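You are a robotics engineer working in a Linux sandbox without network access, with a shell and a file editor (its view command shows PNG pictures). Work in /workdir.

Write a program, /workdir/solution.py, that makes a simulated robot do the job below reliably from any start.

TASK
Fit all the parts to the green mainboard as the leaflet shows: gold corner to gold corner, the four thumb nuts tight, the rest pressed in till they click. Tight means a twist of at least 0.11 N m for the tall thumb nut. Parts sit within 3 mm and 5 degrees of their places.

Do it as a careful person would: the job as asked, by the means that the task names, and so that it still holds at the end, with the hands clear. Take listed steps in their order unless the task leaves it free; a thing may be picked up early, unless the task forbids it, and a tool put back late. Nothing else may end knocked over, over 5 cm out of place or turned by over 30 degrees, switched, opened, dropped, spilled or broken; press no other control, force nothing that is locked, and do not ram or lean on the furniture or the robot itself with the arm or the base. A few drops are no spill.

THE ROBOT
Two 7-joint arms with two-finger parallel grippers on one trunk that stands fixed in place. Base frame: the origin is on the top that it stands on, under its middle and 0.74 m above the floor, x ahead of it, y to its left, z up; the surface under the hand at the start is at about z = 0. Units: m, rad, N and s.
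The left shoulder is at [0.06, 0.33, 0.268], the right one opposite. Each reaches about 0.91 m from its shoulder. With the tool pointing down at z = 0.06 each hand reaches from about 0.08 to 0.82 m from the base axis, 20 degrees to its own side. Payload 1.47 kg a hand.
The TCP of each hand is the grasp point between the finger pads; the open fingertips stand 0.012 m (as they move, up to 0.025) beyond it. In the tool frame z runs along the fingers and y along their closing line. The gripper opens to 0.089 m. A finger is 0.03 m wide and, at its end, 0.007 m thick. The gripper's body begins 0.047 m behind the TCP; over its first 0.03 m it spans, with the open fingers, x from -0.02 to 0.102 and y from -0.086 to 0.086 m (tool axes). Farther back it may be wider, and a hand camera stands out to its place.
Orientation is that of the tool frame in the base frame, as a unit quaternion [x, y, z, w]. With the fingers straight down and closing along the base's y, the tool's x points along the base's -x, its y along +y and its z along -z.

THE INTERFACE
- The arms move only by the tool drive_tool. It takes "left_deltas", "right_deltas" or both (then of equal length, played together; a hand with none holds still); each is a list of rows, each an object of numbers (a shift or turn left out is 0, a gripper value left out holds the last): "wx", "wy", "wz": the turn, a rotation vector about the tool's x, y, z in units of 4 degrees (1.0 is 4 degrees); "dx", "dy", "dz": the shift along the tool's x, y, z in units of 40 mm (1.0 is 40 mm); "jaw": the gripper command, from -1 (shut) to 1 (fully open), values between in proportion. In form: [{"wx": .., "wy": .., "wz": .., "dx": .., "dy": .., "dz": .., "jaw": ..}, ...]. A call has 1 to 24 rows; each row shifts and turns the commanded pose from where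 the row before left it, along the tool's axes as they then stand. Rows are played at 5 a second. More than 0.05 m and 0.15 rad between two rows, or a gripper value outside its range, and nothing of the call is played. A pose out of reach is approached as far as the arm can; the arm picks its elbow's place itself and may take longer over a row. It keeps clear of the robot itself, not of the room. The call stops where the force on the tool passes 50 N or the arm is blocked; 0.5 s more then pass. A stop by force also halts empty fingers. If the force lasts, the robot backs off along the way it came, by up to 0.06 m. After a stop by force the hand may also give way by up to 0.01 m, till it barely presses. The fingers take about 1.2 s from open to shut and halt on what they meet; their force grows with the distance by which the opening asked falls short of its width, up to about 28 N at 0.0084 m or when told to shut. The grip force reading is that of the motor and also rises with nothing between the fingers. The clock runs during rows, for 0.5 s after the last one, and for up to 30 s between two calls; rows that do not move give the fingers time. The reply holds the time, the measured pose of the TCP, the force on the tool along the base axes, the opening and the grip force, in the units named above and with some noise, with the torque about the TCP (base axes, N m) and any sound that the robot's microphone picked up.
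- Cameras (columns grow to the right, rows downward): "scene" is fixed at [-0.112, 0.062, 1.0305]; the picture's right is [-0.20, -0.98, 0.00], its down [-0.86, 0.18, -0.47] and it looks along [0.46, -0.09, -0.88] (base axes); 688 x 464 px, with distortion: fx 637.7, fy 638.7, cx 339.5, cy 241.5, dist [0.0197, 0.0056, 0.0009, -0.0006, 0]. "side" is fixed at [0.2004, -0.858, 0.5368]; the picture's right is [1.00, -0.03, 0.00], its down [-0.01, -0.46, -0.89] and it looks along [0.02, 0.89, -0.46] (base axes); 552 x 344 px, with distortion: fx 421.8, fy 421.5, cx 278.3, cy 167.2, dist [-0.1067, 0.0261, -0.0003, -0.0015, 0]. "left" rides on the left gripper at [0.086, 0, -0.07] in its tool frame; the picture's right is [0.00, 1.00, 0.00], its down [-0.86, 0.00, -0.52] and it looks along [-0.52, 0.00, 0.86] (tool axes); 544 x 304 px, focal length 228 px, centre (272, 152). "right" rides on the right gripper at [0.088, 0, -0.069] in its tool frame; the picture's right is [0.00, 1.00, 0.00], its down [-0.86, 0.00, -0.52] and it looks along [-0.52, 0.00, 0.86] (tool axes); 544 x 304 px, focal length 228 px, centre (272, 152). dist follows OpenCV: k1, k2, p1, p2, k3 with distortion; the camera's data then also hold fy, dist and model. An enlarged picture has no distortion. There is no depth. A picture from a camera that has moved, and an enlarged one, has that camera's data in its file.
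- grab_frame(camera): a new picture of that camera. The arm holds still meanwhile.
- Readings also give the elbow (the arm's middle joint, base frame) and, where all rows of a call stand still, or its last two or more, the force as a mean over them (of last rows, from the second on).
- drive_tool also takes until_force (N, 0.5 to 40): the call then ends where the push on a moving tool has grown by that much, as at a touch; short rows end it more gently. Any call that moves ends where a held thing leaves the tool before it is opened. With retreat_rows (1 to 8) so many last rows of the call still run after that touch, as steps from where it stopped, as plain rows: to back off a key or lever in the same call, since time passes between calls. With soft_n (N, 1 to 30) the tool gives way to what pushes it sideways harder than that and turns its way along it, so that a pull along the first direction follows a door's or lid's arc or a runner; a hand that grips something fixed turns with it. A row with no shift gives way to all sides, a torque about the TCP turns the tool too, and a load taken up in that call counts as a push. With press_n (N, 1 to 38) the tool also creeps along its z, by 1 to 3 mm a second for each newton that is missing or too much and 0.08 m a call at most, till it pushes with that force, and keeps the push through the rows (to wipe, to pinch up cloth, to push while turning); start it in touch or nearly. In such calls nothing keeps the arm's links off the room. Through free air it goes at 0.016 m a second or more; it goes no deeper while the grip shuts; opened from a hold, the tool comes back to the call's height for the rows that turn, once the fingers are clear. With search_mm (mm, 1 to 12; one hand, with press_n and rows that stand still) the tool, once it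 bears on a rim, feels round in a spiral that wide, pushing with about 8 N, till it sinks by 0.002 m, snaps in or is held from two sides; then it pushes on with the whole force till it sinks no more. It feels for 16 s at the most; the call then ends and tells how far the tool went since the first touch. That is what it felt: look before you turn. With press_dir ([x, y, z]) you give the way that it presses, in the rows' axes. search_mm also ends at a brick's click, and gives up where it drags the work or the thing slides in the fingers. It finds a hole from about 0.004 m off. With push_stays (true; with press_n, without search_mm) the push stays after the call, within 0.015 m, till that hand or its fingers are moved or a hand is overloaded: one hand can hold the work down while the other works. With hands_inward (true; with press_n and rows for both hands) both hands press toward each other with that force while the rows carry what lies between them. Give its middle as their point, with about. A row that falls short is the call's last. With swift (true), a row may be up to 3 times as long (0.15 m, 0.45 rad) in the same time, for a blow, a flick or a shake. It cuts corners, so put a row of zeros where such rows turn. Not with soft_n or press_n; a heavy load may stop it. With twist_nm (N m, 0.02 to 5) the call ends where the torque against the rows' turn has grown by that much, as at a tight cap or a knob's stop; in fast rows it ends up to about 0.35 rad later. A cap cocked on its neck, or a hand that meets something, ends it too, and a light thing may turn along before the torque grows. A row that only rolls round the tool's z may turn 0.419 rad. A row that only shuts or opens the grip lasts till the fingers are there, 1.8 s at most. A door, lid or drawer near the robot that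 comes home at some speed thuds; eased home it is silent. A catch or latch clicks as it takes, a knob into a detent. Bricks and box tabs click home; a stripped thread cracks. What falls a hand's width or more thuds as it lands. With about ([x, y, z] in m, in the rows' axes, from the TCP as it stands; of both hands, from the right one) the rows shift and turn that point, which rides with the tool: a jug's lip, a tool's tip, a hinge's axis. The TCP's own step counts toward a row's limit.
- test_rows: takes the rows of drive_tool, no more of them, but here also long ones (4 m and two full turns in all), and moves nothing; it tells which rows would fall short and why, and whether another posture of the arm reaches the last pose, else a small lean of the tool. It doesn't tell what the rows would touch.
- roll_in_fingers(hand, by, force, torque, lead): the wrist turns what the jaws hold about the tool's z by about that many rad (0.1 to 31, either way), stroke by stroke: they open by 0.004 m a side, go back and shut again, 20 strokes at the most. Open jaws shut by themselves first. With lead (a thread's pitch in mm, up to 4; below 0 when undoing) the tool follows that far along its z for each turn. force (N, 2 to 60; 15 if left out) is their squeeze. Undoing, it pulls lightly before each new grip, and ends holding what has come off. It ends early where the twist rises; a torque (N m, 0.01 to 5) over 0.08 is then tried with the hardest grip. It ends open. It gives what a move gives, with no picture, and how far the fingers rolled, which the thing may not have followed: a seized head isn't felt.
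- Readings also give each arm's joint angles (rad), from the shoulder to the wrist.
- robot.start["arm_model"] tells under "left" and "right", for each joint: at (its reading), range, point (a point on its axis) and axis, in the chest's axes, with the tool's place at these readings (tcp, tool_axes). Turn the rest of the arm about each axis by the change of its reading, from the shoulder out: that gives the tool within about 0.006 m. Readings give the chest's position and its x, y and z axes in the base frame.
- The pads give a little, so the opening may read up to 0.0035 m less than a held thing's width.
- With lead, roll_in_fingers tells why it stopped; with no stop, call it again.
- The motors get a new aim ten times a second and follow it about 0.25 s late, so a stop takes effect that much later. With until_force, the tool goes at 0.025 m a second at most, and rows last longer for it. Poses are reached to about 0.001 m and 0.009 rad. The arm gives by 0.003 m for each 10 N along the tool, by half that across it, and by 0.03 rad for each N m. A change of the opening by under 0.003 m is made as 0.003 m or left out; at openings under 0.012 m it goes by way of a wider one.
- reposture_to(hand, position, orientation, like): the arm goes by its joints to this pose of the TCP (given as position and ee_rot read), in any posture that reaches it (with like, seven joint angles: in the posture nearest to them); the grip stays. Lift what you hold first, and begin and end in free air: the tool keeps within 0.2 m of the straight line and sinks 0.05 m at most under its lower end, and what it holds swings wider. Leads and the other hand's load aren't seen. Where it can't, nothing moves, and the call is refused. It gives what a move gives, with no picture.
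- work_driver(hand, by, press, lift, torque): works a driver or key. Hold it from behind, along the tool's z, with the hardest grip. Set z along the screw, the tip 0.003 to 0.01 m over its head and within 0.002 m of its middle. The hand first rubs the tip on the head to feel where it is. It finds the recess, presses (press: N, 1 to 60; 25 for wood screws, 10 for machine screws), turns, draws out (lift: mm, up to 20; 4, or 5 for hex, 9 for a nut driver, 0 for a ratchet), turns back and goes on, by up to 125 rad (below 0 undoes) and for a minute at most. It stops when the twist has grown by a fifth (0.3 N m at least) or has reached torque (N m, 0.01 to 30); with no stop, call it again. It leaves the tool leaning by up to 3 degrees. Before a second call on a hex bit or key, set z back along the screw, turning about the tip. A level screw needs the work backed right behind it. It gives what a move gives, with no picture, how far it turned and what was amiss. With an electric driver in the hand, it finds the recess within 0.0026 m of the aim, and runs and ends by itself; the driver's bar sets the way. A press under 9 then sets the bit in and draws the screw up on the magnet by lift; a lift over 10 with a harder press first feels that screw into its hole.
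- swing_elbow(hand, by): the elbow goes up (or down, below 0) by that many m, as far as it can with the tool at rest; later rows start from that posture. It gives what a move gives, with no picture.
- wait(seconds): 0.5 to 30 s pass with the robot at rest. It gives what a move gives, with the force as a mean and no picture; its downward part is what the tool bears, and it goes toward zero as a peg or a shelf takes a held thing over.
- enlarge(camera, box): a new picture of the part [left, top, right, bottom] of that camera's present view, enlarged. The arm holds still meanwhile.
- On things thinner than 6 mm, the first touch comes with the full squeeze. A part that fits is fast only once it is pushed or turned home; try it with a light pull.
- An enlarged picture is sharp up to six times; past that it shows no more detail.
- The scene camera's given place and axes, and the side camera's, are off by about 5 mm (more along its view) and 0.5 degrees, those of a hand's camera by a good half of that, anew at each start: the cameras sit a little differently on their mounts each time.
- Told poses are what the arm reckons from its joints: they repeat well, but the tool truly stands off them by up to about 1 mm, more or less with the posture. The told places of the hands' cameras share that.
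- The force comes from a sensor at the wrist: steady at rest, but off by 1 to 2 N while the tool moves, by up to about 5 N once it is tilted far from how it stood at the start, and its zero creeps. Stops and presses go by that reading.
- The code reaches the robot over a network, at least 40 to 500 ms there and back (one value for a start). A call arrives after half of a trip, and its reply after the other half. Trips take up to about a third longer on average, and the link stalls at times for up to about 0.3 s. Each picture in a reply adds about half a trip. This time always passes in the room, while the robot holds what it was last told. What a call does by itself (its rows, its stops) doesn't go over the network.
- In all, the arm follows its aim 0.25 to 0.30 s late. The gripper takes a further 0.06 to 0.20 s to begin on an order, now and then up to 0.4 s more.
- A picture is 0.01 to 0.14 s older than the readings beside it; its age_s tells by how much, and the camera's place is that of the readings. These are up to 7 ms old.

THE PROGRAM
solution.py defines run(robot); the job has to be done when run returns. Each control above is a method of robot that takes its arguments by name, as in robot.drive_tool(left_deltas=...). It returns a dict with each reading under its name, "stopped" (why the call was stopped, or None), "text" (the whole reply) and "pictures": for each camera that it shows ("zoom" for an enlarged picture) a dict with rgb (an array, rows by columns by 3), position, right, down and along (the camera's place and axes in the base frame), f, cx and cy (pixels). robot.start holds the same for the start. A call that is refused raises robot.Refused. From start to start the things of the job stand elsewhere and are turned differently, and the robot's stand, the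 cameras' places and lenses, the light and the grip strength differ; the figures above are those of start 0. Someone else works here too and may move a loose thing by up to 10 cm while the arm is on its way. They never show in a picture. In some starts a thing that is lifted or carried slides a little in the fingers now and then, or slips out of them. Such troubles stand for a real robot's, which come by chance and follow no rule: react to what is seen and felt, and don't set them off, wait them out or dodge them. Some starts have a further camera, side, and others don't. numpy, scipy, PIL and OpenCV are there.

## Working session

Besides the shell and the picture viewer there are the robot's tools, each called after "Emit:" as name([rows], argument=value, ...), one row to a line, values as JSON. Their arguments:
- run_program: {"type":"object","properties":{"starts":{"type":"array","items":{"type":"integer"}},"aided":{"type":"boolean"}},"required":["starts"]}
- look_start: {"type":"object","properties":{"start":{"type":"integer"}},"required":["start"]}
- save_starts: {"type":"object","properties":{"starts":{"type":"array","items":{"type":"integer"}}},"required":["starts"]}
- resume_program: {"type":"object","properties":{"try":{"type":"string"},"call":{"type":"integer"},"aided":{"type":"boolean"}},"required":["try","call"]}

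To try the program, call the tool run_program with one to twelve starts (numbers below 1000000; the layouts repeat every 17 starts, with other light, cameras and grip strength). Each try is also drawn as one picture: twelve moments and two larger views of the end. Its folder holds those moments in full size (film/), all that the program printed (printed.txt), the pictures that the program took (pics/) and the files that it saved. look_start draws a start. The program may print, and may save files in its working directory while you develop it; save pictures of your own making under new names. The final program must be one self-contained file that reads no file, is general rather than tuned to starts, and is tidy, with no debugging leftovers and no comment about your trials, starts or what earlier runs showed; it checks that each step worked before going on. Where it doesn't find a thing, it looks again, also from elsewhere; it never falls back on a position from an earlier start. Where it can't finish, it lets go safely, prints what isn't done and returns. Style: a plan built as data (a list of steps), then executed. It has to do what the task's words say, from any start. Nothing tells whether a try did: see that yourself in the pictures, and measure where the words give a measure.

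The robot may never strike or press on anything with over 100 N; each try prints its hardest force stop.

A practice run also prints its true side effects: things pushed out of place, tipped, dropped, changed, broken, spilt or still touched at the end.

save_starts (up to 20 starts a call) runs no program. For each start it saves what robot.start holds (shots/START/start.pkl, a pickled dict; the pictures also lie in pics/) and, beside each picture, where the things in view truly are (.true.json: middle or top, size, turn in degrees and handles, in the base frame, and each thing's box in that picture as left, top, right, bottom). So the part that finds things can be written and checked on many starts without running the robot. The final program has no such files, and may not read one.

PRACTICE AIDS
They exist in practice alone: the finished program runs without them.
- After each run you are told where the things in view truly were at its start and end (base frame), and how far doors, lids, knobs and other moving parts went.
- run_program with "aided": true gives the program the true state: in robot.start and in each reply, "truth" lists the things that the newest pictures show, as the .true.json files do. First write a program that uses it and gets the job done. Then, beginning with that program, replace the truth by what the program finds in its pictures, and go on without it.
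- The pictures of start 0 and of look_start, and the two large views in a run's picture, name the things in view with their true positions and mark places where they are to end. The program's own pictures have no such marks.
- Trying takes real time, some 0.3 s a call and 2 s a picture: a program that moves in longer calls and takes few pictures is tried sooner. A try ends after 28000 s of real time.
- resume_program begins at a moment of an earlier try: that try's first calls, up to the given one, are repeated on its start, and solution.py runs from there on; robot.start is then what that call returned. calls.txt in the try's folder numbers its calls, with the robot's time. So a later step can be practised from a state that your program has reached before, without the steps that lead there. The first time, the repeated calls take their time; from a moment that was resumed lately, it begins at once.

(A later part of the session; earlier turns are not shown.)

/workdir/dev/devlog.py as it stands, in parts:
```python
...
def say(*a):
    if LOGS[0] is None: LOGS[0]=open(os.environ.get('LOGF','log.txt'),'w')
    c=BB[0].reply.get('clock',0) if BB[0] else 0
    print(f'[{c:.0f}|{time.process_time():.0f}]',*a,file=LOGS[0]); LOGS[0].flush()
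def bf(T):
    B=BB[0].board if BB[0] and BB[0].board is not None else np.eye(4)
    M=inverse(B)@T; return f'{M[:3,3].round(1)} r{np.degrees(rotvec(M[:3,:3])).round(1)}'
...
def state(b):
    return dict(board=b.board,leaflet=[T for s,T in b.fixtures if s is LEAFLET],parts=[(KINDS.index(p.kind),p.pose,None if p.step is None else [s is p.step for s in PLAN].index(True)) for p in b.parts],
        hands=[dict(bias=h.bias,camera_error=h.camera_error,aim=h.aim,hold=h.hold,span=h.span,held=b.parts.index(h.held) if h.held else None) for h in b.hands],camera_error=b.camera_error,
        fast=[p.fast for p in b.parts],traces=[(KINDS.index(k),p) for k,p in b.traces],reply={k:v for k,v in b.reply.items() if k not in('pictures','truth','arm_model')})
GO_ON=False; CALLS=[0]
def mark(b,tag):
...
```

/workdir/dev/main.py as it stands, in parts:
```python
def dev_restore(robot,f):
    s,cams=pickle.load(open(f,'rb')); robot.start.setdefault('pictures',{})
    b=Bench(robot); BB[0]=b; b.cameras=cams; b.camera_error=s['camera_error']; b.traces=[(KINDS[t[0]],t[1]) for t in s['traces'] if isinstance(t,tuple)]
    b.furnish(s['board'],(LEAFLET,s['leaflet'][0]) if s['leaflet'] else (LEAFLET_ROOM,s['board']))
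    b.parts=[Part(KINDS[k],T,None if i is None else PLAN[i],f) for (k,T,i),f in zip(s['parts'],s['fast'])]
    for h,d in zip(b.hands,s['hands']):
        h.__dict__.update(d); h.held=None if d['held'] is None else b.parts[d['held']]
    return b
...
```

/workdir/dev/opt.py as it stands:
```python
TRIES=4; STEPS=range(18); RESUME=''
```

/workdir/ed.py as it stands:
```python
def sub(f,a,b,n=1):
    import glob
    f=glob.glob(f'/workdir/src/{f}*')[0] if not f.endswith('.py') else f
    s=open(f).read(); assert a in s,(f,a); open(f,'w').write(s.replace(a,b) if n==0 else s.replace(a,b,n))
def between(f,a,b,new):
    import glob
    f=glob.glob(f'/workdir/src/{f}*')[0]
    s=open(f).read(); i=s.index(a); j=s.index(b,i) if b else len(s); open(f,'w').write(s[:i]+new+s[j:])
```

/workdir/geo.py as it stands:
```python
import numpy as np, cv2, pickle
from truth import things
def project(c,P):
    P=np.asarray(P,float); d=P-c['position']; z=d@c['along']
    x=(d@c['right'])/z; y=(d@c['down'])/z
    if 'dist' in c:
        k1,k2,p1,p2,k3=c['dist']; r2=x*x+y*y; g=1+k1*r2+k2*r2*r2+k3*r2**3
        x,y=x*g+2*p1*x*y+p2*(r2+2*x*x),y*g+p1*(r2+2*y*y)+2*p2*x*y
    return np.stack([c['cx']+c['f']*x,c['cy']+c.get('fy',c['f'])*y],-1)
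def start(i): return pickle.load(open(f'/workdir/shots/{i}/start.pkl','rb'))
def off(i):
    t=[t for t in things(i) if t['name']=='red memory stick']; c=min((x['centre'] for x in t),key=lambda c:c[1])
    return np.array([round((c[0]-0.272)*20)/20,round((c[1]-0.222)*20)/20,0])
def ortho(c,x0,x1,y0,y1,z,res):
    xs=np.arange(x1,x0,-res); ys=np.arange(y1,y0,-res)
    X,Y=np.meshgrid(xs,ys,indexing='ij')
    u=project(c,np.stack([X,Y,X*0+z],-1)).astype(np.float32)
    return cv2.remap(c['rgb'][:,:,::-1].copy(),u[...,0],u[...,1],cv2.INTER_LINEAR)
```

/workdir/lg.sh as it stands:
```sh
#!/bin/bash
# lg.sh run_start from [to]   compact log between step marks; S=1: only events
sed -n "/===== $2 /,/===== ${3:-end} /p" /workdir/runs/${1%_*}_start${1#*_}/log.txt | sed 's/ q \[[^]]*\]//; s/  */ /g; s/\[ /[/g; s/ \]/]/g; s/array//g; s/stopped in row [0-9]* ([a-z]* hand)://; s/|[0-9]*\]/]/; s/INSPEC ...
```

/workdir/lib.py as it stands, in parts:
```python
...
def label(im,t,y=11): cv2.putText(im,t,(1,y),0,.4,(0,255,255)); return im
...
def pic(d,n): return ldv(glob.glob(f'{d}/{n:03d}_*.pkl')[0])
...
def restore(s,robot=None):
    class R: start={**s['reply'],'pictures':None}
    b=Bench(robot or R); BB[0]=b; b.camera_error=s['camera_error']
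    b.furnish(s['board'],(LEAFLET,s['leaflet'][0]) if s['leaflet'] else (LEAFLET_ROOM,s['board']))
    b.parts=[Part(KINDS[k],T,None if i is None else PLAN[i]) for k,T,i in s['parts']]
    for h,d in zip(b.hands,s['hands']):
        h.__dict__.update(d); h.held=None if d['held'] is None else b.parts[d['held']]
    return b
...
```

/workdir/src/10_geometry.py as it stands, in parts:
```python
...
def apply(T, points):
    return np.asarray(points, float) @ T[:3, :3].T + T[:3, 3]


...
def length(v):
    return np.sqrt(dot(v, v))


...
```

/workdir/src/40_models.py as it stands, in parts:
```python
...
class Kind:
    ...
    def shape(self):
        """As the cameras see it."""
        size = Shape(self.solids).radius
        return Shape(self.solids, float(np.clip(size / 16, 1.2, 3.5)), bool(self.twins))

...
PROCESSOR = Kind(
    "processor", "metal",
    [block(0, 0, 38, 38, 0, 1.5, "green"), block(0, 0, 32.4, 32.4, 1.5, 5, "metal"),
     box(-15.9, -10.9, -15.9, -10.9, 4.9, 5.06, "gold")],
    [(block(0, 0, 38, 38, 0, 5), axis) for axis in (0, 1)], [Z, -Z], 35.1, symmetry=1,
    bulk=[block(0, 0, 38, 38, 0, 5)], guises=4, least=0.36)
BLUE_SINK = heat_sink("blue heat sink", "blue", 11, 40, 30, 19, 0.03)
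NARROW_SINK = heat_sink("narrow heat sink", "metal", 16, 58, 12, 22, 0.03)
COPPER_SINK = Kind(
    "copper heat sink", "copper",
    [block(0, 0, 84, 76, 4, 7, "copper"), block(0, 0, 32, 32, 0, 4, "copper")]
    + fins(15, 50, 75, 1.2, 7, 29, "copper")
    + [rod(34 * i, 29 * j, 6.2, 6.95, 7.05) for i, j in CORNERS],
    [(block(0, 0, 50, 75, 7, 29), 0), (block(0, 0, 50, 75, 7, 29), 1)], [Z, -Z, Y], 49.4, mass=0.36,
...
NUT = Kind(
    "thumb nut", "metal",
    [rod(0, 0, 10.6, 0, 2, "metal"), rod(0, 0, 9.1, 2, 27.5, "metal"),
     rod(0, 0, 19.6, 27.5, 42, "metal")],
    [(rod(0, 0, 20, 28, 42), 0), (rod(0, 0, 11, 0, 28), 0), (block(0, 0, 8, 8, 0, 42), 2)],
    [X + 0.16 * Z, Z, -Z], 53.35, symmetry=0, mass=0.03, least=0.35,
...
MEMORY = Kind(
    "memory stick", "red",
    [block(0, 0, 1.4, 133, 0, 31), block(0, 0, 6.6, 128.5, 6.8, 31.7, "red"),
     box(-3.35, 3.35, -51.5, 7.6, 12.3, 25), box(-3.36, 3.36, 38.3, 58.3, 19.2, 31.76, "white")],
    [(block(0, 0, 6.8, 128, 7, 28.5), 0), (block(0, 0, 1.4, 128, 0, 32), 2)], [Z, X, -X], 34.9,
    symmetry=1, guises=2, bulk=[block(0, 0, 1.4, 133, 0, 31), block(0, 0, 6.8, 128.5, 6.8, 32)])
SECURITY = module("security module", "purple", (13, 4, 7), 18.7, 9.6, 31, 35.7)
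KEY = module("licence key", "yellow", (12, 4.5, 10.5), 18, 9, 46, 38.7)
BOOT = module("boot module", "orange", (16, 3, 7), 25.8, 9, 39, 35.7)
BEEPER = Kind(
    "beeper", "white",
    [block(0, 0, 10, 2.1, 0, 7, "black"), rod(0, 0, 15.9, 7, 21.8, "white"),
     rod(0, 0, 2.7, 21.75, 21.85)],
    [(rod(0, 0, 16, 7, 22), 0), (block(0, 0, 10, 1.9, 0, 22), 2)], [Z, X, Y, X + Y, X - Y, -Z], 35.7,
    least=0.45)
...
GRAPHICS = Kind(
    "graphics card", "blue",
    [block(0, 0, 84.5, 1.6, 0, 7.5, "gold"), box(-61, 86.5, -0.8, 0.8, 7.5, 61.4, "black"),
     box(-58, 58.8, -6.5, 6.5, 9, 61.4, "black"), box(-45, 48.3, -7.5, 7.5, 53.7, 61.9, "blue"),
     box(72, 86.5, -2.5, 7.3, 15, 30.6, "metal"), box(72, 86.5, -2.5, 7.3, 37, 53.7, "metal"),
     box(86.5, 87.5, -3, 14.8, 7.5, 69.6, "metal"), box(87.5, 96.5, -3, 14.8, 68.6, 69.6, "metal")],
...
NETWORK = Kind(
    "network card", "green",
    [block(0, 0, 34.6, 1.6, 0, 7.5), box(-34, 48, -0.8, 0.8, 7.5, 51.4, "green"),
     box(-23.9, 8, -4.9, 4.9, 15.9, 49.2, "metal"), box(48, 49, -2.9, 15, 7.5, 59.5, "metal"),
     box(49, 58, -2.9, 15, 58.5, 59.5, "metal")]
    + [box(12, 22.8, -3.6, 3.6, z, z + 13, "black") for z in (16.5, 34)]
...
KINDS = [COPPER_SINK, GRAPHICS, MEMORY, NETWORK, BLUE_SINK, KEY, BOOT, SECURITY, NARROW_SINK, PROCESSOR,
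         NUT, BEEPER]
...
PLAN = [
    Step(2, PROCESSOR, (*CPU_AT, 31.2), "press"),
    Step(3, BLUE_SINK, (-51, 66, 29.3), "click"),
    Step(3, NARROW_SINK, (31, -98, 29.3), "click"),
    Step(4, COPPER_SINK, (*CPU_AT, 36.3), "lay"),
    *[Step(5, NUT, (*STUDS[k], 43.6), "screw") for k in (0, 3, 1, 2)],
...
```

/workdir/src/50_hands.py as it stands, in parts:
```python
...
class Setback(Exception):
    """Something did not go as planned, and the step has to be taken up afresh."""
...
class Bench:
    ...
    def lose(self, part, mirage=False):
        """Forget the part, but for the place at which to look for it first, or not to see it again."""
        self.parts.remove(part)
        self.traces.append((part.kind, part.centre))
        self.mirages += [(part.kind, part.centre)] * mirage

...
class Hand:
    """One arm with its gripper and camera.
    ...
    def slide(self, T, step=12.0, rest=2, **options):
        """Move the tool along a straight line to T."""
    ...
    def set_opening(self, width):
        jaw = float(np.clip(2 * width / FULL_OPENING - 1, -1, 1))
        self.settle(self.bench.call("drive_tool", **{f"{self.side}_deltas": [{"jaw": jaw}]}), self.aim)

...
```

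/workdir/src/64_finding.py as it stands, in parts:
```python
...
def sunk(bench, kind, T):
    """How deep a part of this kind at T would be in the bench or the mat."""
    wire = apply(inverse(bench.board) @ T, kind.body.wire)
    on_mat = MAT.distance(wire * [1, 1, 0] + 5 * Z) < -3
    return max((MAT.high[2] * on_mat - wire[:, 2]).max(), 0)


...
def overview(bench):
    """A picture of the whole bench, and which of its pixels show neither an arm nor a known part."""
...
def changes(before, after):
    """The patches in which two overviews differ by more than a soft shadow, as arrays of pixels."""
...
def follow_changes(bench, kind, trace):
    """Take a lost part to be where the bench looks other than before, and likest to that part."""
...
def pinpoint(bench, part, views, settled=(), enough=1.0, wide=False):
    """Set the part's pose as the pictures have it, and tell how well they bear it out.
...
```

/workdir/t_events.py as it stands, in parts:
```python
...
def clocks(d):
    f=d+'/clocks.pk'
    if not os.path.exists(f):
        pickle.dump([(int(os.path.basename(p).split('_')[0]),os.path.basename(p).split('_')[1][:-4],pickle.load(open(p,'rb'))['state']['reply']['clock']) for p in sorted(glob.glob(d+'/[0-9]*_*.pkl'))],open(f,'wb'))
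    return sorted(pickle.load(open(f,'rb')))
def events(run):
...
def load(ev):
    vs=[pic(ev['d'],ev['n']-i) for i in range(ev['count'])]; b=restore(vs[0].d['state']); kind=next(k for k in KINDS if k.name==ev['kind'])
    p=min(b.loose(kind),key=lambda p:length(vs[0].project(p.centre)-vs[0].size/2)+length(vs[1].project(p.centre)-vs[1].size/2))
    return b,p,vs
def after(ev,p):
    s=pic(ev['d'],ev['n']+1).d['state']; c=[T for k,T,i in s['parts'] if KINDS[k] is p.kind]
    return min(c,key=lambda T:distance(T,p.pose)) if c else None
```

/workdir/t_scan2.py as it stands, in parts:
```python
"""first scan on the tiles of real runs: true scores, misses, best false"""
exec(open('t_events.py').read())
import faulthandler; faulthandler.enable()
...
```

```bash
cd /workdir && S=1 W=190 ./lg.sh 023_75 13 14 | head -34; echo; sed -n 1041,1313p runs/023_start75/log.txt | grep -v '   \. \|VIEW\|ANCHOR' | sed 's/  */ /g; s/PIN \([a-z ]*\) \[[^]]*\]/PIN \1/; s/INSPECT \([0-9. ]*\) \[.*moved/INSP \1/' | cut -c1-170 | head -70
```

```text
[1880] ===== 13 clock 1880.0 pic 221 call 743
[1888] PIN licence key -> 0.56 [261.1 85.9 11] r[0.4 0.6 -177.3]
[1894] PIN licence key -> 0.52 [261 86 11] r[-0.1 1.3 -179.7]
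[1894] PIN beeper -> 0.63 [301.4 134.5 18.2] r[55.4 -81.3 74.3]
[1894] PICK right c0.7 ['Site', 'Site'] tilt 1/0 9.0 [21.0, 18.0] [-0 0 31.8]
[1901] CONFIRM 0.76 [0.79 0.92 0.92] [0.21 0.03 -0.12]
[1914] INSP 0.46 0.48 [3.73 -0.97 -2.57] [-0.8 2.98 -0.63] [0 94 56] r[-4.5 1.6 -179.3] 227
[1918] INSP 0.46 0.45 [-2.32 0.54 2] [1.7 3.44 4.11] [4.9 94 41.2] r[5.7 2.4 175.8] 229
[1922]  r [4.1 94.3 94.9] F [0 0.6 -0.5] w8.8  TOUCH 
[1922] DOWN [0.59 9.79 0.18] [4.5 94.3 38.9] r[0.1 0.2 179.9] 9.600000000000001
[1925]  r [3.9 94.3 94.8] F [-0.1 0.7 -1.2] w8.8  TOUCH 
[1928]  r [4.5 93.4 94.4] F [-0.5 0 0] w8.8  TOUCH 
[1928] PUSHED False [0.6 9.29 0.18]
[1928] INSP 0.45 0.61 [0.42 1.03 -0.79] [1.9 -11.23 -3.2] [11.8 93.5 39.6] r[17.5 -2.6 -176.4] 231
[1930] SETBACK the part has turned in the fingers 231
[1937] INSP 0.48 0.41 [5.44 -1.75 -8.51] [-3.32 0.3 -0.14] [-0 93.4 62.4] r[0.8 -5 179.7] 233
[1941]  r [12.6 95.7 95.2] F [0 -0.1 -0.7] w8.8  TOUCH 
[1941] INSP 0.33 0.51 [-10.04 0.75 16.74] [2.54 19.02 2.03] [4.6 94.4 35.2] r[29.1 4.3 175.4] 235
[1941] SETBACK the part has turned in the fingers 235
[1951] INSP 0.32 0.47 [5.77 -1.92 -1.5] [-3.95 -16.54 -5.42] [10.5 95.4 57.7] r[25.2 5.3 -172.4] 237
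[1951] SETBACK the part has turned in the fingers 237
[1956] LAY 1.2 [234.4 6.5 70.4] r[-3.6 165.5 3.1]
[1966]  r [234.4 6.7 65.6] F [-0.1 0.1 -0.2] w8.8  TOUCH 
[1973] PIN licence key -> 0.39 [243 8.3 19.5] r[1.9 -91.3 1.4]
[1976] PIN licence key -> 0.47 [243.1 8.2 19.4] r[1.7 -91.2 1.3]
[1981] PIN licence key -> 0.44 [243.1 8.1 19.3] r[1.6 -91 1.3]
[1981] PICK left c5.1 ['Site', 'Sharing'] tilt 1/90 9.0 [21.0, 19.0] [-3.6 0 10.5]
[1997] CONFIRM 0.70 [0.87 0.65 1] [-0.98 -0.15 0.06]
[2006] TAKE c0.7 tilt 0 9.0 [-1.8 0 31.8]
[2008] MEET 2.8 [203.3 -63.2 214.3] r[66.2 21.1 159.9]
[2017] INSP 0.61 0.62 [1.28 -0.21 -0.42] [-1.15 0.09 -0.67] [202.2 -64.3 213.3] r[67.3 21.4 160.5] 244
[2020] INSP 0.63 0.62 [-1.06 -0.14 0.77] [-0.5 -1.6 0.21] [203.8 -64.2 213.2] r[65.3 21 162] 246
[2037] INSP 0.54 0.54 [-0.35 -0.98 -0.07] [1.43 0.77 1.62] [6 92.2 54] r[-1.4 0.8 -1.7] 248
[2040] INSP 0.53 0.52 [0.16 0.76 0] [-0.91 -0.63 -2.25] [5.7 95.2 43] r[0.7 -0.8 2.1] 250

[2053|213] ===== 14 clock 2053.2 pic 252 call 849
[2064|215] PIN beeper -> 0.69 [301.3 135.6 18.5] r[ 59. -77.6 71.1]
[2068|218] PIN beeper -> 0.61 [301.1 135.1 18.9] r[ 62.2 -81.7 69.8]
[2068|225] PICK left c8.8 ['Site', 'Sharing'] tilt 23/90 16.0 [28.0, 26.0] [-3.09 -0.83 -5. ]
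[2082|226] OFF GOAL [ 0.48 0.21 -0.14 -0.04 -0.35 0.28 0.21]
[2087|226] CONFIRM 0.66 [0.71 0.86 1. ] [-0.74 -0.52 0.36]
[2096|226] SETBACK the beeper slipped out of the fingers 256
[2102|226] SIGHT processor 0.30 [306. 110.6 12.2] r[ 7. -0.9 0.7]
[2102|227] SIGHT beeper 0.47 [227.2 85.6 18.3] r[ -1.7 -80.2 1.3]
[2109|230] PIN beeper -> 0.28 [210.7 83. -3.6] r[ 0.2 6.2 109.2]
[2114|233] PIN beeper -> 0.27 [207.6 84.5 15.5] r[ 88.9 28.1 143. ]
[2114|233] SETBACK the beeper is not where it was seen 260
[2130|235] SIGHT processor 0.27 [269.2 110.5 12.2] r[15.7 3. -0.3]
[2130|235] SIGHT beeper 0.48 [296.5 86.1 22. ] r[135.9 1.3 112.5]
[2139|238] PIN beeper -> 0.35 [292.8 85.9 23. ] r[124.5 21.7 108.9]
[2144|241] PIN beeper -> 0.28 [292.8 85.9 22.4] r[133. 5.2 116. ]
[2144|241] SETBACK the beeper is not where it was seen 264
[2156|242] SIGHT processor 0.42 [306.2 110.3 12.2] r[12.9 -1.3 0.9]
[2156|243] SIGHT beeper 0.40 [255.5 87.3 12. ] r[ 6.3 1. 100.1]
[2162|246] PIN beeper -> 0.40 [249.4 85.9 19.3] r[ 90.5 25.4 131.1]
[2168|249] PIN beeper -> 0.27 [251. 88.4 27.7] r[-99.2 49. -97.1]
[2168|249] SETBACK the beeper is not where it was seen 268
[2175|249] ===== 15 clock 2175.1 pic 268 call 900
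[2184|252] PIN boot module -> 0.54 [170.9 85.8 10.9] r[ 6.3 -0.1 179.2]
[2190|252] OFF GOAL [ 0.23 -0.01 -0.23 0. 0.01 -0.01 -0.01]
[2190|253] PIN boot module -> 0.52 [173.8 85.8 10.6] r[ -1.3 -0.5 179.5]
[2190|254] PICK right c0.6 ['Site', 'Site'] tilt 1/0 9.0 [21.0, 18.0] [-0. 0. 26.2]
[2194|254] CONFIRM 0.84 [0.88 0.92 0.89] [-0.19 -0.35 -0.13]
[2209|255] INSP 0.53 0.71 [ 1.53 -0.58 -3.64] [-1.28 -2.02 -1.06] [-100.5 56.6 54.3] r[ 3.3 2.4 -178.9] 274
[2212|255] INSP 0.53 0.59 [ 0.56 0.97 -0.16] [1.18 1.76 2.27] [-101. 56.3 40.2] r[ 2.4 1.8 177.8] 276
[2221|255] DOWN [0.67 9. 0.76] [-100.7 56.1 38.1] r[ -1.1 -0.2 -179.7] 6.600000000000001
[2227|255] PUSHED True [1.01 3.13 1.57]
[2230|255] CHECK boot module 0.67 [-100.2 55.5 30.1] r[ -4.5 0.3 -179.1] [0.54 1.01 3.01] True 278
[2230|255] ===== 14 clock 2230.3 pic 278 call 936
[2240|259] SIGHT processor 0.36 [162.3 104.6 12.1] r[-0.4 0.8 0.2]
[2240|264] SIGHT beeper 0.67 [325.2 206.5 21.8] r[-174.4 -34.1 -4.5]
[2256|267] PIN beeper -> 0.71 [324.2 206.6 23. ] r[-176.7 -33.7 -0.5]
[2261|267] PIN beeper -> 0.72 [324.1 206.8 22.8] r[-176.8 -33.5 -0.6]
[2261|271] PICK left c8.5 ['Site', 'Sharing'] tilt 15/165 16.0 [28.0, 26.0] [-12.8 0. 14.5]
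[2277|272] CONFIRM 0.81 [0.86 0.88 1. ] [-0.37 0.56 0.09]
[2286|272] TAKE c1.3 tilt 15 16.0 [ 4.8 -0. 13. ]
[2288|275] MEET 5.5 [319. -56.9 232. ] r[111.3 35.4 85.4]
[2301|276] INSP 0.71 0.72 [-1.71 -0.08 -0.45] [-1.84 0.62 0.49] [318.9 -55.8 233.4] r[113. 36.6 84.8] 292
[2303|276] INSP 0.68 0.68 [-0.06 0.17 -0.25] [-0.85 1.57 0.18] [319.2 -55.8 233.6] r[114.7 36.7 83.1] 294
[2317|277] MEET 4.7 [318.8 -58.7 231.4] r[131. 7.6 114.9]
[2323|277] INSP 0.71 0.71 [-1.26 0.61 1.43] [ 1.3 2.13 -0.7 ] [317.2 -59. 231.7] r[128.7 5.6 117.2] 296
[2340|284] SETBACK no room for the right hand to come near 296
[2350|285] MEET 4.7 [318.7 -59.3 231.2] r[-120.4 23.1 -107.3]
[2356|285] INSP 0.75 0.75 [-0.23 -0.02 0.01] [ 2.38 -0.14 0.58] [318.6 -58.7 231.6] r[-122. 25.4 -107.7] 298
[2374|293] SETBACK no room for the right hand to come near 298
[2384|294] MEET 4.7 [318.7 -59.1 231.3] r[-121.1 24.3 -107.4]
[2390|294] INSP 0.75 0.76 [ 0.14 -0.14 -0.1 ] [-2.05 -0.12 2.88] [318.6 -59.5 231.1] r[-122.2 20. -108.8] 300
[2409|302] SETBACK no room for the right hand to come near 300
[2418|302] LAY 1.1 [244.9 9.1 55. ] r[127.2 127.3 -0. ]
[2437|306] PIN beeper -> 0.85 [244.2 5.4 10.9] r[ 0.3 -0.7 164.8]
[2443|306] PIN beeper -> 0.84 [244.3 5.3 10.9] r[ -0. -0.2 160.8]
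[2443|306] PICK right c0.9 ['Site', 'Site'] tilt 0/0 16.0 [28.0, 25.0] [-0. 0. 8.5]
[2448|306] CONFIRM 0.91 [0.92 0.99 1. ] [0.1 0.13 0.07]
[2457|312] MEET 5.7 [ 98.6 40.9 230. ] r[-23.5 87.7 -23.5]
[2468|312] OFF GOAL [ 0.17 0.01 -0.17 0. -0. -0.01 -0. ]
[2470|313] INSP 0.38 0.53 [-0.48 -0.03 1.3 ] [ 1.29 4.09 70.43] [ 97.5 39.9 229.8] r[-75.8 59.7 -76.2] 306
[2480|313] INSP 0.73 0.74 [ 0.11 -0.73 -1.51] [ 2.06 -3.93 -0.05] [-101.2 93.4 52.7] r[-2.8 3.4 0. ] 308
[2484|314] INSP 0.75 0.74 [0.18 0.13 0.43] [0.25 3.56 0.05] [-98.7 94.9 39. ] r[ 3.6 -0.9 0. ] 310
[2493|314] DOWN [0.6 4.89 0.13] [-100.1 94.5 34.7] r[0. 0. 0.1] 5.900000000000002
[2498|314] PUSHED True [ 0.29 -0.21 0.32]
[2501|314] CHECK beeper 0.87 [-99.8 93.7 30.4] r[-3.3 0.1 -0.2] [0.35 0.6 3.26] True 312
[2501|314] ===== 16 clock 2501.2 pic 312 call 1081
```

```bash
cd /workdir && cat > /tmp/t.py <<'E'
exec(open('t_events.py').read())
d='runs/023_start75'; C=clocks(d); ns=[n for n,c,t in C if c=='scene']; print(ns)
Hand.stand_by=lambda *a,**k:None
ims=[]
for first,kind in ((46,PROCESSOR),):
  i0=min(i for i,n in enumerate(ns) if n>=first)
  for k in range(8):
    a,c=pic(d,ns[2+k]),pic(d,ns[i0+k]); b0=restore(pic(d,21).d['state']); b0.reply=a.d['state']['reply']
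    photograph=lambda *x:a; o=overview(b0)
    b=restore(c.d['state']); b.overview=o; photograph=lambda *x:c; n=len(b.parts); t0=time.process_time()
    follow_changes(b,kind,apply(b.board,(-88,118,100))); P=changes(o,overview(b) if len(b.parts)==n else (c,o[1]))
    im=c.rgb[:,:,::-1].copy(); im[~o[1]]//=2
    for p in P: im[tuple(p.T)]=(0,0,255)
    ims.append(label(cv2.resize(im,(390,263)),f'{time.process_time()-t0:.2f}s '+(bf(b.parts[-1].pose) if len(b.parts)>n else '')))
cv2.imwrite('v/a.png',np.vstack([np.hstack(ims[:4]),np.hstack(ims[4:8])]))
E
python /tmp/t.py; grep CHANGE v/log.txt | head -20
```

```text
[1, 12, 13, 14, 15, 16, 17, 18, 19, 20, 47, 48, 49, 50, 51, 52, 53, 54, 279, 280, 281, 282, 283, 284, 285, 286]
[216|0] CHANGE processor 0.07 0.05 1.00 [-172.6  121.5   18. ] r[-0.  0. 90.]
[216|0] CHANGE processor 0.20 0.12 1.00 [-135.4   90.    30. ] r[-0.  0. 90.]
[216|0] CHANGE processor 0.09 0.21 0.27 [-98.5  54.7  42. ] r[-0.  0. 90.]
[216|0] CHANGE processor 0.04 0.03 1.00 [-57.   32.1  42. ] r[-0.  0. 90.]
[216|0] CHANGE processor 0.04 0.11 0.25 [ 22.3 -36.2  38. ] r[-0.  0. 90.]
[216|0] CHANGE processor 0.05 0.04 1.00 [-51.9  11.4  42. ] r[-0.  0. 90.]
[216|0] CHANGE processor 0.03 0.02 1.00 [ -3.4 -14.3  58. ] r[-0.  0. 90.]
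[216|0] CHANGE processor 0.24 0.16 1.00 [-59.4  -7.6  42. ] r[-0.  0. 90.]
[216|0] CHANGE processor 0.06 0.04 1.00 [-85.   32.2  42. ] r[-0.  0. 90.]
[216|0] CHANGE processor 0.00 0.01 0.25 [  1.3 -36.2  34. ] r[-0.  0. 90.]
[216|0] CHANGE processor 0.07 0.05 1.00 [-21.4 -29.7  34. ] r[-0.  0. 90.]
[216|0] CHANGE processor 0.03 0.02 1.00 [-105.1   32.6   42. ] r[-0.  0. 90.]
[216|0] CHANGE processor 0.01 0.01 0.25 [-92.2  18.6  34. ] r[-0.  0. 90.]
[216|0] CHANGE processor 0.08 0.11 0.52 [  5.2 -62.4  38. ] r[-0.  0. 90.]
[216|0] CHANGE processor 0.03 0.02 1.00 [-107.8   -3.9   42. ] r[-0.  0. 90.]
[216|0] CHANGE processor 0.06 0.04 1.00 [-99.9 -20.8  42. ] r[-0.  0. 90.]
[216|0] CHANGE processor 0.00 0.01 0.25 [-115.6    4.1   34. ] r[-0.  0. 90.]
[216|0] CHANGE processor 0.03 0.02 1.00 [-72.  -26.6  34. ] r[-0.  0. 90.]
[216|0] CHANGE processor 0.24 0.19 1.00 [-303.4  112.7   18. ] r[-0.  0. 90.]
[216|0] CHANGE processor 0.02 0.02 1.00 [ -6.  -87.4  34. ] r[-0.  0. 90.]
```

View /workdir/v/a.png

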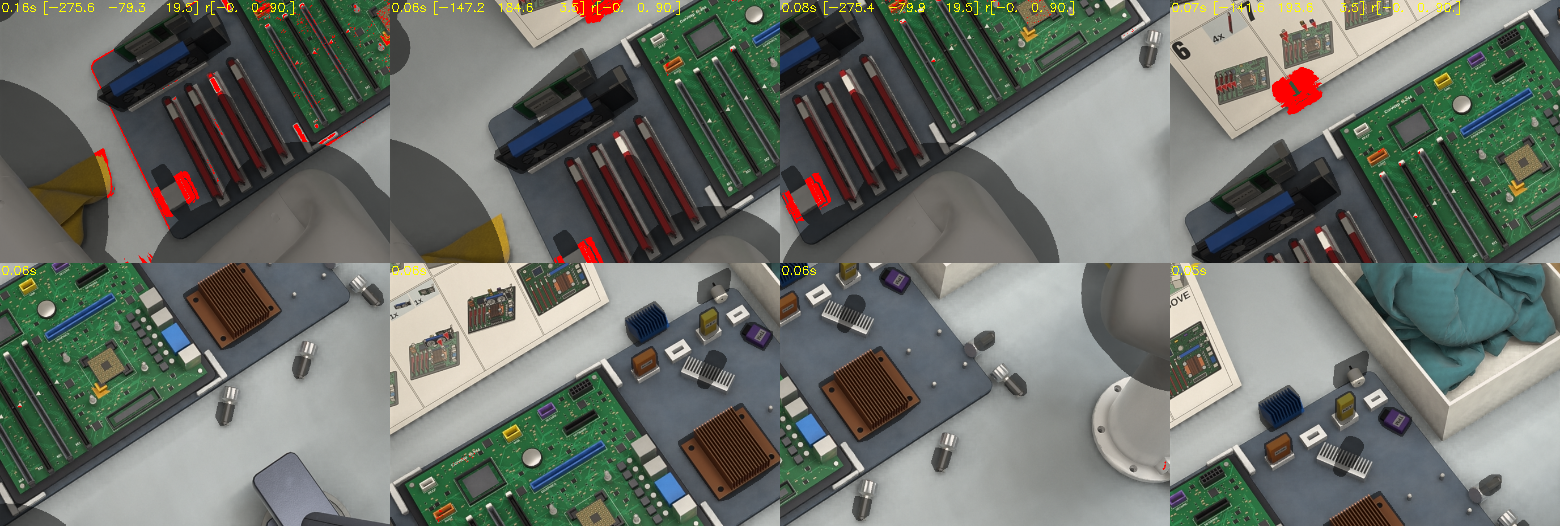

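```bash
cd /workdir && grep -A1 "^KINDS" src_bak_023/40_models.py src_bak_021/40_models.py; cat go.sh build.py audit.py; cat t_dry2.py | head -60
```

```text
src_bak_023/40_models.py:KINDS = [COPPER_SINK, GRAPHICS, MEMORY, NETWORK, BLUE_SINK, KEY, BOOT, SECURITY, PROCESSOR, BEEPER,
src_bak_023/40_models.py-         NARROW_SINK, NUT]
--
src_bak_021/40_models.py:KINDS = [COPPER_SINK, GRAPHICS, MEMORY, NETWORK, BLUE_SINK, KEY, BOOT, SECURITY, PROCESSOR, BEEPER,
src_bak_021/40_models.py-         NARROW_SINK, NUT]
#!/bin/bash
# go.sh STEPS [RESUME file] [extra dev files]
cd /workdir; echo "TRIES=${TRIES:-3}; STEPS=$1; RESUME='${2:+/workdir/$2}'" > dev/opt.py; shift; shift; python build.py dev/opt.py dev/main.py "$@"
"""build.py [final] [extra dev files...]"""
import sys,glob,re
args=sys.argv[1:]; final='final' in args
parts=[open(f).read() for f in sorted(glob.glob('/workdir/src/*.py'))]
if final:
    s='\n\n'.join(parts); s=''.join(l for l in s.splitlines(True) if not l.rstrip().endswith('# DEV'))
else:
    s='\n\n'.join(parts[:2]+[open('/workdir/dev/devlog.py').read()]+parts[2:]+[open(f).read() for f in args])
open('/workdir/solution.py','w').write(s); compile(s,'solution.py','exec'); print(len(s.splitlines()),'lines')
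"""audit.py run : per start the last CHECK of each step, doubtful ones only"""
import re,glob,sys
for f in sorted(glob.glob(f'runs/{sys.argv[1]}_start*/log.txt')):
    cur=None; last={}; snaps={}
    for l in open(f):
        m=re.search(r'===== (\w+)',l)
        if m: cur=m[1]
        if 'heard: snap' in l: snaps[cur]=snaps.get(cur,0)+1
        if 'heard: pop' in l or 'crack' in l or 'thud' in l: print('   ',f[5:16],cur,l[:12],l[l.index('heard'):].strip()[:30])
        m=re.search(r'CHECK ([a-z ]+) ([\d.]+) .* \[([^\]]*)\] (True|False) (\d+)',l)
        if m: last[cur]=m.groups()
    print(f[5:16],[ (k,v[0][:6],v[1],re.sub(' +',' ',v[2]),v[3],v[4],snaps.get(k,0)) for k,v in last.items() if (v[3]=='False' and k!='3') or float(v[1])<0.4 and 'nut' not in v[0] or (snaps.get(k,0)!=1 and 'nut' not in v[0] and k!='3') or snaps.get(k,0) and 'nut' in v[0]], 'steps',len(last))
"""dry run of the manipulation with perfect vision: t_dry2.py 'runs/014*' [step indices]"""
exec(open('fake.py').read())
import traceback,io,contextlib
fit=lambda shape,T,*a,**k:T
judge=lambda *a,**k:(.9,.9,.9)
polish=lambda shape,T,*a,**k:(.9,T)
marked_way=lambda k,T,*a:T
spun=lambda p,T,*a:T
pinpoint=lambda *a,**k:.9
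SPAN=[0]; _close=close_on
def close_on(hand,part,g):
    SPAN[0]=g.span; _close(hand,part,g); SPAN[0]=0
    hand.hold=inverse(g.G)
class F2(Fake):
    def drive_tool(s,**k):
        h=[h for h in BB[0].hands if h.side+'_deltas' in k][0]; rows=k[h.side+'_deltas']; stop=None; text=''
        if 'jaw' in rows[0]:
            s.w[h.side]=max((rows[0]['jaw']+1)*44.5,SPAN[0] if rows[0]['jaw']==-1 else 0); s.t+=1.5; return s.rep()
        T=shift(*-h.bias)@h.aim; uf=k.get('until_force',0)
        for r in rows:
            T=T@step_pose(np.array([r.get(n,0) for n in ('dx','dy','dz','wx','wy','wz')])*[40,40,40,*np.radians([4,4,4])]); s.t+=.2
        if uf>10: return s.rep(stopped='touch',text='heard: snap')
        if uf==6: T[2,3]+=6; stop='touch'
        if uf==5: T[2,3]+=8; stop='touch'
        if uf==3: T[2,3]+=7; stop='touch'
        q=postures(h.side,T,np.linspace(-3.03,3.03,720),0.02)
        if not len(q): raise s.Refused('reach')
        s.q[h.side]=q[((q-s.q[h.side])**2).sum(1).argmin()]
        return s.rep(stopped=stop)
    def roll_in_fingers(s,**k): s.t+=100; return s.rep(stopped='the twist at the wrist rose to the torque asked for')
def one(d):
    st=int(d.split('start')[1]); r=F2(st%17); s=pickle.load(open(glob.glob(d+'/*_end.pkl')[0],'rb'))
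    for h in SIDES: r.q[h]=np.array(s['reply'][h+'_joint angles'])
    r.start.update(r.rep(pictures=r.start['pictures'])); b=restore(s,r)
    for h in b.hands: h.aim=h.pose
    out=[]; global say
    def say(*a):
        if a[0] in('PICK','TAKE','SETBACK','MEET') or a[0]=='VIEW' and float(a[2])>4.5: msg.append(' '.join(map(str,a)).replace("'",''))
    for i,step in enumerate(PLAN):
        msg=[]; t=time.process_time(); t0=r.t
        if len(sys.argv)>2 and str(i) not in sys.argv[2:]:
            p=b.loose(step.kind)[0]; p.step=step; p.fast=True; p.pose=seats(b,step)[0]; continue
        try:
            with contextlib.redirect_stdout(io.StringIO()): ok=persevere(b,lambda:fit_part(b,step))
        except Exception: return out+[traceback.format_exc()[-900:]]
        t=time.process_time()-t
        if not ok or t>12 or any('SETB' in m for m in msg) or os.environ.get('ALL'): out.append(f'{st%17:2} {i} {step.kind.name[:6]} {"ok" if ok else "FAILED"} cpu{t:.0f} sim{r.t-t0:.0f} '+' | '.join(msg)[:420])
        if not ok:
            for h in b.hands: h.held=None
            p=([p for p in b.parts if p.step is step]+b.loose(step.kind))[0]; p.step=step; p.fast=True; p.pose=seats(b,step)[0]
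    return out+[f'{st%17} sim {r.t:.0f} calls {r.n}']
if __name__=='__main__':
    from multiprocessing import Pool
    for r in Pool(2).imap(one,sorted(glob.glob(sys.argv[1]))): print('\n'.join(r))
```

```bash
cd /workdir && cat > /tmp/e.py <<'E'
from ed import *
sub('dev/devlog.py','parts=[(KINDS.index(p.kind),','parts=[(p.kind.name,')
sub('dev/devlog.py',"traces=[(KINDS.index(k),p)","traces=[(k.name,p)")
sub('dev/devlog.py',"GO_ON=False;","""def kind_of(k): return next(q for q in KINDS if q.name==k) if isinstance(k,str) else [COPPER_SINK,GRAPHICS,MEMORY,NETWORK,BLUE_SINK,KEY,BOOT,SECURITY,PROCESSOR,BEEPER,NARROW_SINK,NUT][k]
GO_ON=False;""")
sub('dev/main.py','KINDS[t[0]]','kind_of(t[0])'); sub('dev/main.py','KINDS[k]','kind_of(k)'); sub('lib.py','KINDS[k]','kind_of(k)'); sub('t_events.py','KINDS[k]','kind_of(k)')
E
python /tmp/e.py; cat > dev/stress.py <<'E'
# dev only: let go of parts on purpose, to practise the recovery
DROP=dict(rng=None,at=None,done=set()); P_DROP=0.8
def drop(hand):
    DROP['at']=None; part=hand.held; say('DROP',part.kind.name,bf(part.pose)); hand.held=None
    hand.set_opening(min(hand.span+10,89)); hand.slide(hand.aim,rest=4); hand.bench.lose(part); raise Setback(f'the {part.kind.name} was let go')
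_pick,_withdraw,_swing,_fit_part=pick_up,Hand.withdraw,Hand.swing,fit_part
def fit_part(bench,step):
    DROP['step']=PLAN.index(step); DROP['at']=None; _fit_part(bench,step)
def pick_up(grasp):
    hand=grasp.hand
    if DROP['rng'] is None: DROP['rng']=np.random.default_rng(int(abs(hand.bench.cameras['scene']['position'][0])*1e6))
    r=DROP['rng']; at=None
    if DROP['step'] not in DROP['done']:
        DROP['done'].add(DROP['step'])
        if r.random()<P_DROP: at=r.choice(['low','high','swing'],p=[.15,.35,.5])
    DROP['at']=at; _pick(grasp)
    if at=='high': drop(hand)
def withdraw(self,*a,**k):
    if self.held and DROP['at']=='low': drop(self)
    return _withdraw(self,*a,**k)
def swing(self,goal,*a,**k):
    if self.held and DROP['at']=='swing':
        DROP['at']=None; _swing(self,self.joints+DROP['rng'].uniform(.15,.9)*(goal-self.joints)); drop(self)
    return _swing(self,goal,*a,**k)
Hand.withdraw,Hand.swing=withdraw,swing
E
cat > /tmp/t.py <<'E'
exec(open('t_events.py').read())
def one(ev):
    b,p,vs=load(ev); t0=time.process_time(); A=after(ev,p); s=pinpoint(b,p,vs,(),.62,len(vs)>2 and ev['score']<.47)
    d=-1 if A is None else length(p.centre-apply(A,p.kind.shape.centre))
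    return f"{ev['d'][-2:]} {ev['n']} {ev['kind'][:6]} {len(vs)} was {ev['score']:.2f} now {s:.2f} d{d:.1f} sunk {sunk(b,p.kind,p.pose):.1f} {time.process_time()-t0:.0f}s {ev['end'][:28]}"
if __name__=='__main__':
    from multiprocessing import Pool
    E=[e for e in events('023') if e['score']<.47 or e['kind'][:4]=='copp']; print(len(E))
    for r in Pool(2).imap(one,E): print(r)
E
timeout 570 python /tmp/t.py
```

```text
46
69 59 copper 3 was 0.73 now 0.73 d0.0 sunk 0.0 0s PICK left c0.9 ['Site', 'Sit
70 23 proces 3 was 0.45 now 0.45 d0.0 sunk 0.0 4s PICK right c3.9 ['Site', 'Si
70 55 copper 3 was 0.71 now 0.71 d0.0 sunk 0.0 0s PICK left c0.9 ['Site', 'Sit
70 98 thumb  3 was 0.41 now 0.44 d0.4 sunk 2.3 5s PICK left c9.3 ['Site'] tilt
71 63 copper 3 was 0.70 now 0.70 d0.0 sunk 0.0 0s PICK left c0.9 ['Site', 'Sit
71 74 thumb  3 was 0.40 now 0.45 d2.5 sunk 0.5 5s PICK right c4.1 ['Site', 'Si
71 202 beeper 3 was 0.21 now 0.21 d-1.0 sunk 0.0 5s SETBACK the beeper is not wh
72 66 copper 3 was 0.73 now 0.73 d0.0 sunk 0.0 0s PICK left c0.9 ['Site', 'Sit
75 28 proces 3 was 0.41 now 0.40 d1.7 sunk 0.0 3s PICK left c3.6 ['Site', 'Sit
75 33 proces 3 was 0.40 now 0.40 d3.9 sunk 0.0 4s PICK left c4.3 ['Site', 'Sit
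75 38 proces 3 was 0.42 now 0.43 d0.5 sunk 0.0 3s SETBACK the fingers cannot g
75 45 proces 3 was 0.32 now 0.00 d-1.0 sunk 0.0 5s SETBACK the processor is not
75 58 proces 3 was 0.23 now 0.25 d-1.0 sunk 4.8 5s SETBACK the processor is not
75 62 proces 3 was 0.11 now 0.00 d-1.0 sunk 0.0 5s SETBACK the processor is not
75 89 copper 3 was 0.64 now 0.63 d0.6 sunk 0.0 0s PICK left c0.9 ['Site', 'Sit
75 241 licenc 3 was 0.44 now 0.45 d0.1 sunk 0.7 5s PICK left c5.1 ['Site', 'Sha
75 260 beeper 3 was 0.27 now 0.26 d-1.0 sunk 0.0 6s SETBACK the beeper is not wh
75 264 beeper 3 was 0.28 now 0.16 d-1.0 sunk 0.0 6s SETBACK the beeper is not wh
75 268 beeper 3 was 0.27 now 0.25 d-1.0 sunk 0.0 6s SETBACK the beeper is not wh
77 27 proces 3 was 0.33 now 0.26 d4.6 sunk 10.0 4s PICK right c10.0 ['Site'] ti
77 32 proces 3 was 0.28 now 0.27 d-1.0 sunk 8.0 4s SETBACK the processor is not
77 68 narrow 3 was 0.15 now 0.16 d-1.0 sunk 1.1 5s SETBACK the narrow heat sink
77 81 narrow 3 was 0.24 now 0.17 d-1.0 sunk 4.7 6s SETBACK the narrow heat sink
77 85 narrow 3 was 0.18 now 0.13 d-1.0 sunk 4.6 6s SETBACK the narrow heat sink
77 98 narrow 3 was 0.15 now 0.22 d-1.0 sunk 0.7 6s SETBACK the narrow heat sink
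77 116 copper 3 was 0.63 now 0.63 d0.0 sunk 0.0 0s PICK left c0.9 ['Site', 'Sit
77 156 thumb  3 was 0.23 now 0.22 d318.6 sunk 0.5 6s SETBACK the thumb nut is not
77 168 thumb  3 was 0.27 now 0.27 d244.8 sunk 0.7 6s SETBACK the thumb nut is not
77 173 thumb  3 was 0.29 now 0.31 d291.0 sunk 3.5 6s SETBACK the thumb nut is not
77 187 thumb  3 was 0.20 now 0.18 d443.8 sunk 0.8 6s SETBACK the thumb nut is not
77 191 thumb  3 was 0.25 now 0.26 d451.6 sunk 4.3 5s SETBACK the thumb nut is not
77 204 thumb  3 was 0.35 now 0.31 d0.2 sunk 4.4 6s PICK left c12.7 ['Site', 'Sh
77 209 thumb  3 was 0.46 now 0.43 d0.9 sunk 0.0 5s PICK left c5.2 ['Site', 'Sha
77 225 thumb  3 was 0.22 now 0.22 d253.7 sunk 4.5 6s SETBACK the thumb nut is not
77 238 thumb  3 was 0.19 now 0.20 d443.9 sunk 0.2 6s SETBACK the thumb nut is not
77 242 thumb  3 was 0.24 now 0.26 d327.6 sunk 2.2 5s SETBACK the thumb nut is not
77 246 thumb  3 was 0.22 now 0.21 d373.0 sunk 2.0 6s SETBACK the thumb nut is not
81 59 copper 3 was 0.65 now 0.66 d0.1 sunk 0.5 0s PICK left c1.5 ['Site', 'Sit
82 61 copper 3 was 0.64 now 0.65 d0.4 sunk 0.0 0s PICK left c0.9 ['Site', 'Sit
83 59 copper 3 was 0.69 now 0.69 d0.0 sunk 0.0 0s PICK left c0.9 ['Site', 'Sit
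84 59 copper 3 was 0.54 now 0.54 d0.0 sunk 0.0 1s PICK left c0.9 ['Site', 'Sit
84 64 copper 3 was 0.53 now 0.47 d8.1 sunk 0.0 2s PICK left c1.1 ['Site', 'Sit
84 68 copper 3 was 0.50 now 0.58 d7.8 sunk 0.0 4s PICK left c1.3 ['Site', 'Sit
84 73 copper 3 was 0.61 now 0.61 d0.8 sunk 0.0 2s PICK left c1.7 ['Site', 'Sit
84 128 thumb  3 was 0.45 now 0.45 d0.2 sunk 0.0 5s PICK right c5.4 ['Site', 'Si
84 229 boot m 3 was 0.44 now 0.49 d0.7 sunk 0.0 4s PICK right c0.7 ['Site', 'Si
```

```bash
cd /workdir; timeout 500 python t_dry2.py 'runs/014*' 0 14 16 17 2>&1 | cut -c1-250; TRIES=6 ./go.sh '[0,1,2,3,4,8,9,12,13,14,15,16,17]' '' dev/stress.py; rm -rf src_bak_024; cp -r src src_bak_024; df -h /workdir | tail -1
```

```text
 3 14 beeper ok cpu22 sim148 VIEW right 4.8 2 | VIEW right 5.4 1 | PICK left c21.2 [Site] tilt 18/90 18.769036974007278 [30.769036974007278] [ 2.9  -2.43 30.64] | SETBACK the beeper had to be moved to a place with more room 0 | PICK left c6.9 [Site, 
3 sim 360 calls 214
 6 14 beeper ok cpu20 sim138 PICK left c9.3 [Site] tilt 14/75 16.0 [28.0] [-3.2  0.  13. ] | SETBACK the beeper has been put down, to be taken anew 0 | PICK left c6.3 [Site, Sharing] tilt 8/90 16.0 [28.0, 26.0] [-3.2  0.  -2. ] | TAKE c1.8 tilt 0 16.
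6 sim 339 calls 203
8 sim 254 calls 152
10 sim 247 calls 157
11 sim 312 calls 184
12 sim 329 calls 198
13 sim 298 calls 180
16 14 beeper ok cpu17 sim131 PICK right c9.2 [Site] tilt 6/90 16.0 [28.0] [-4.64  1.24 17.5 ] | SETBACK the beeper has been put down, to be taken anew 0 | PICK left c7.2 [Site, Sharing] tilt 9/90 16.0 [28.0, 26.0] [-3.2  0.  -2. ] | TAKE c1.8 tilt 0 
16 sim 280 calls 173
2939 lines
/dev/vda        252G  7.9G   74G  10% /
```

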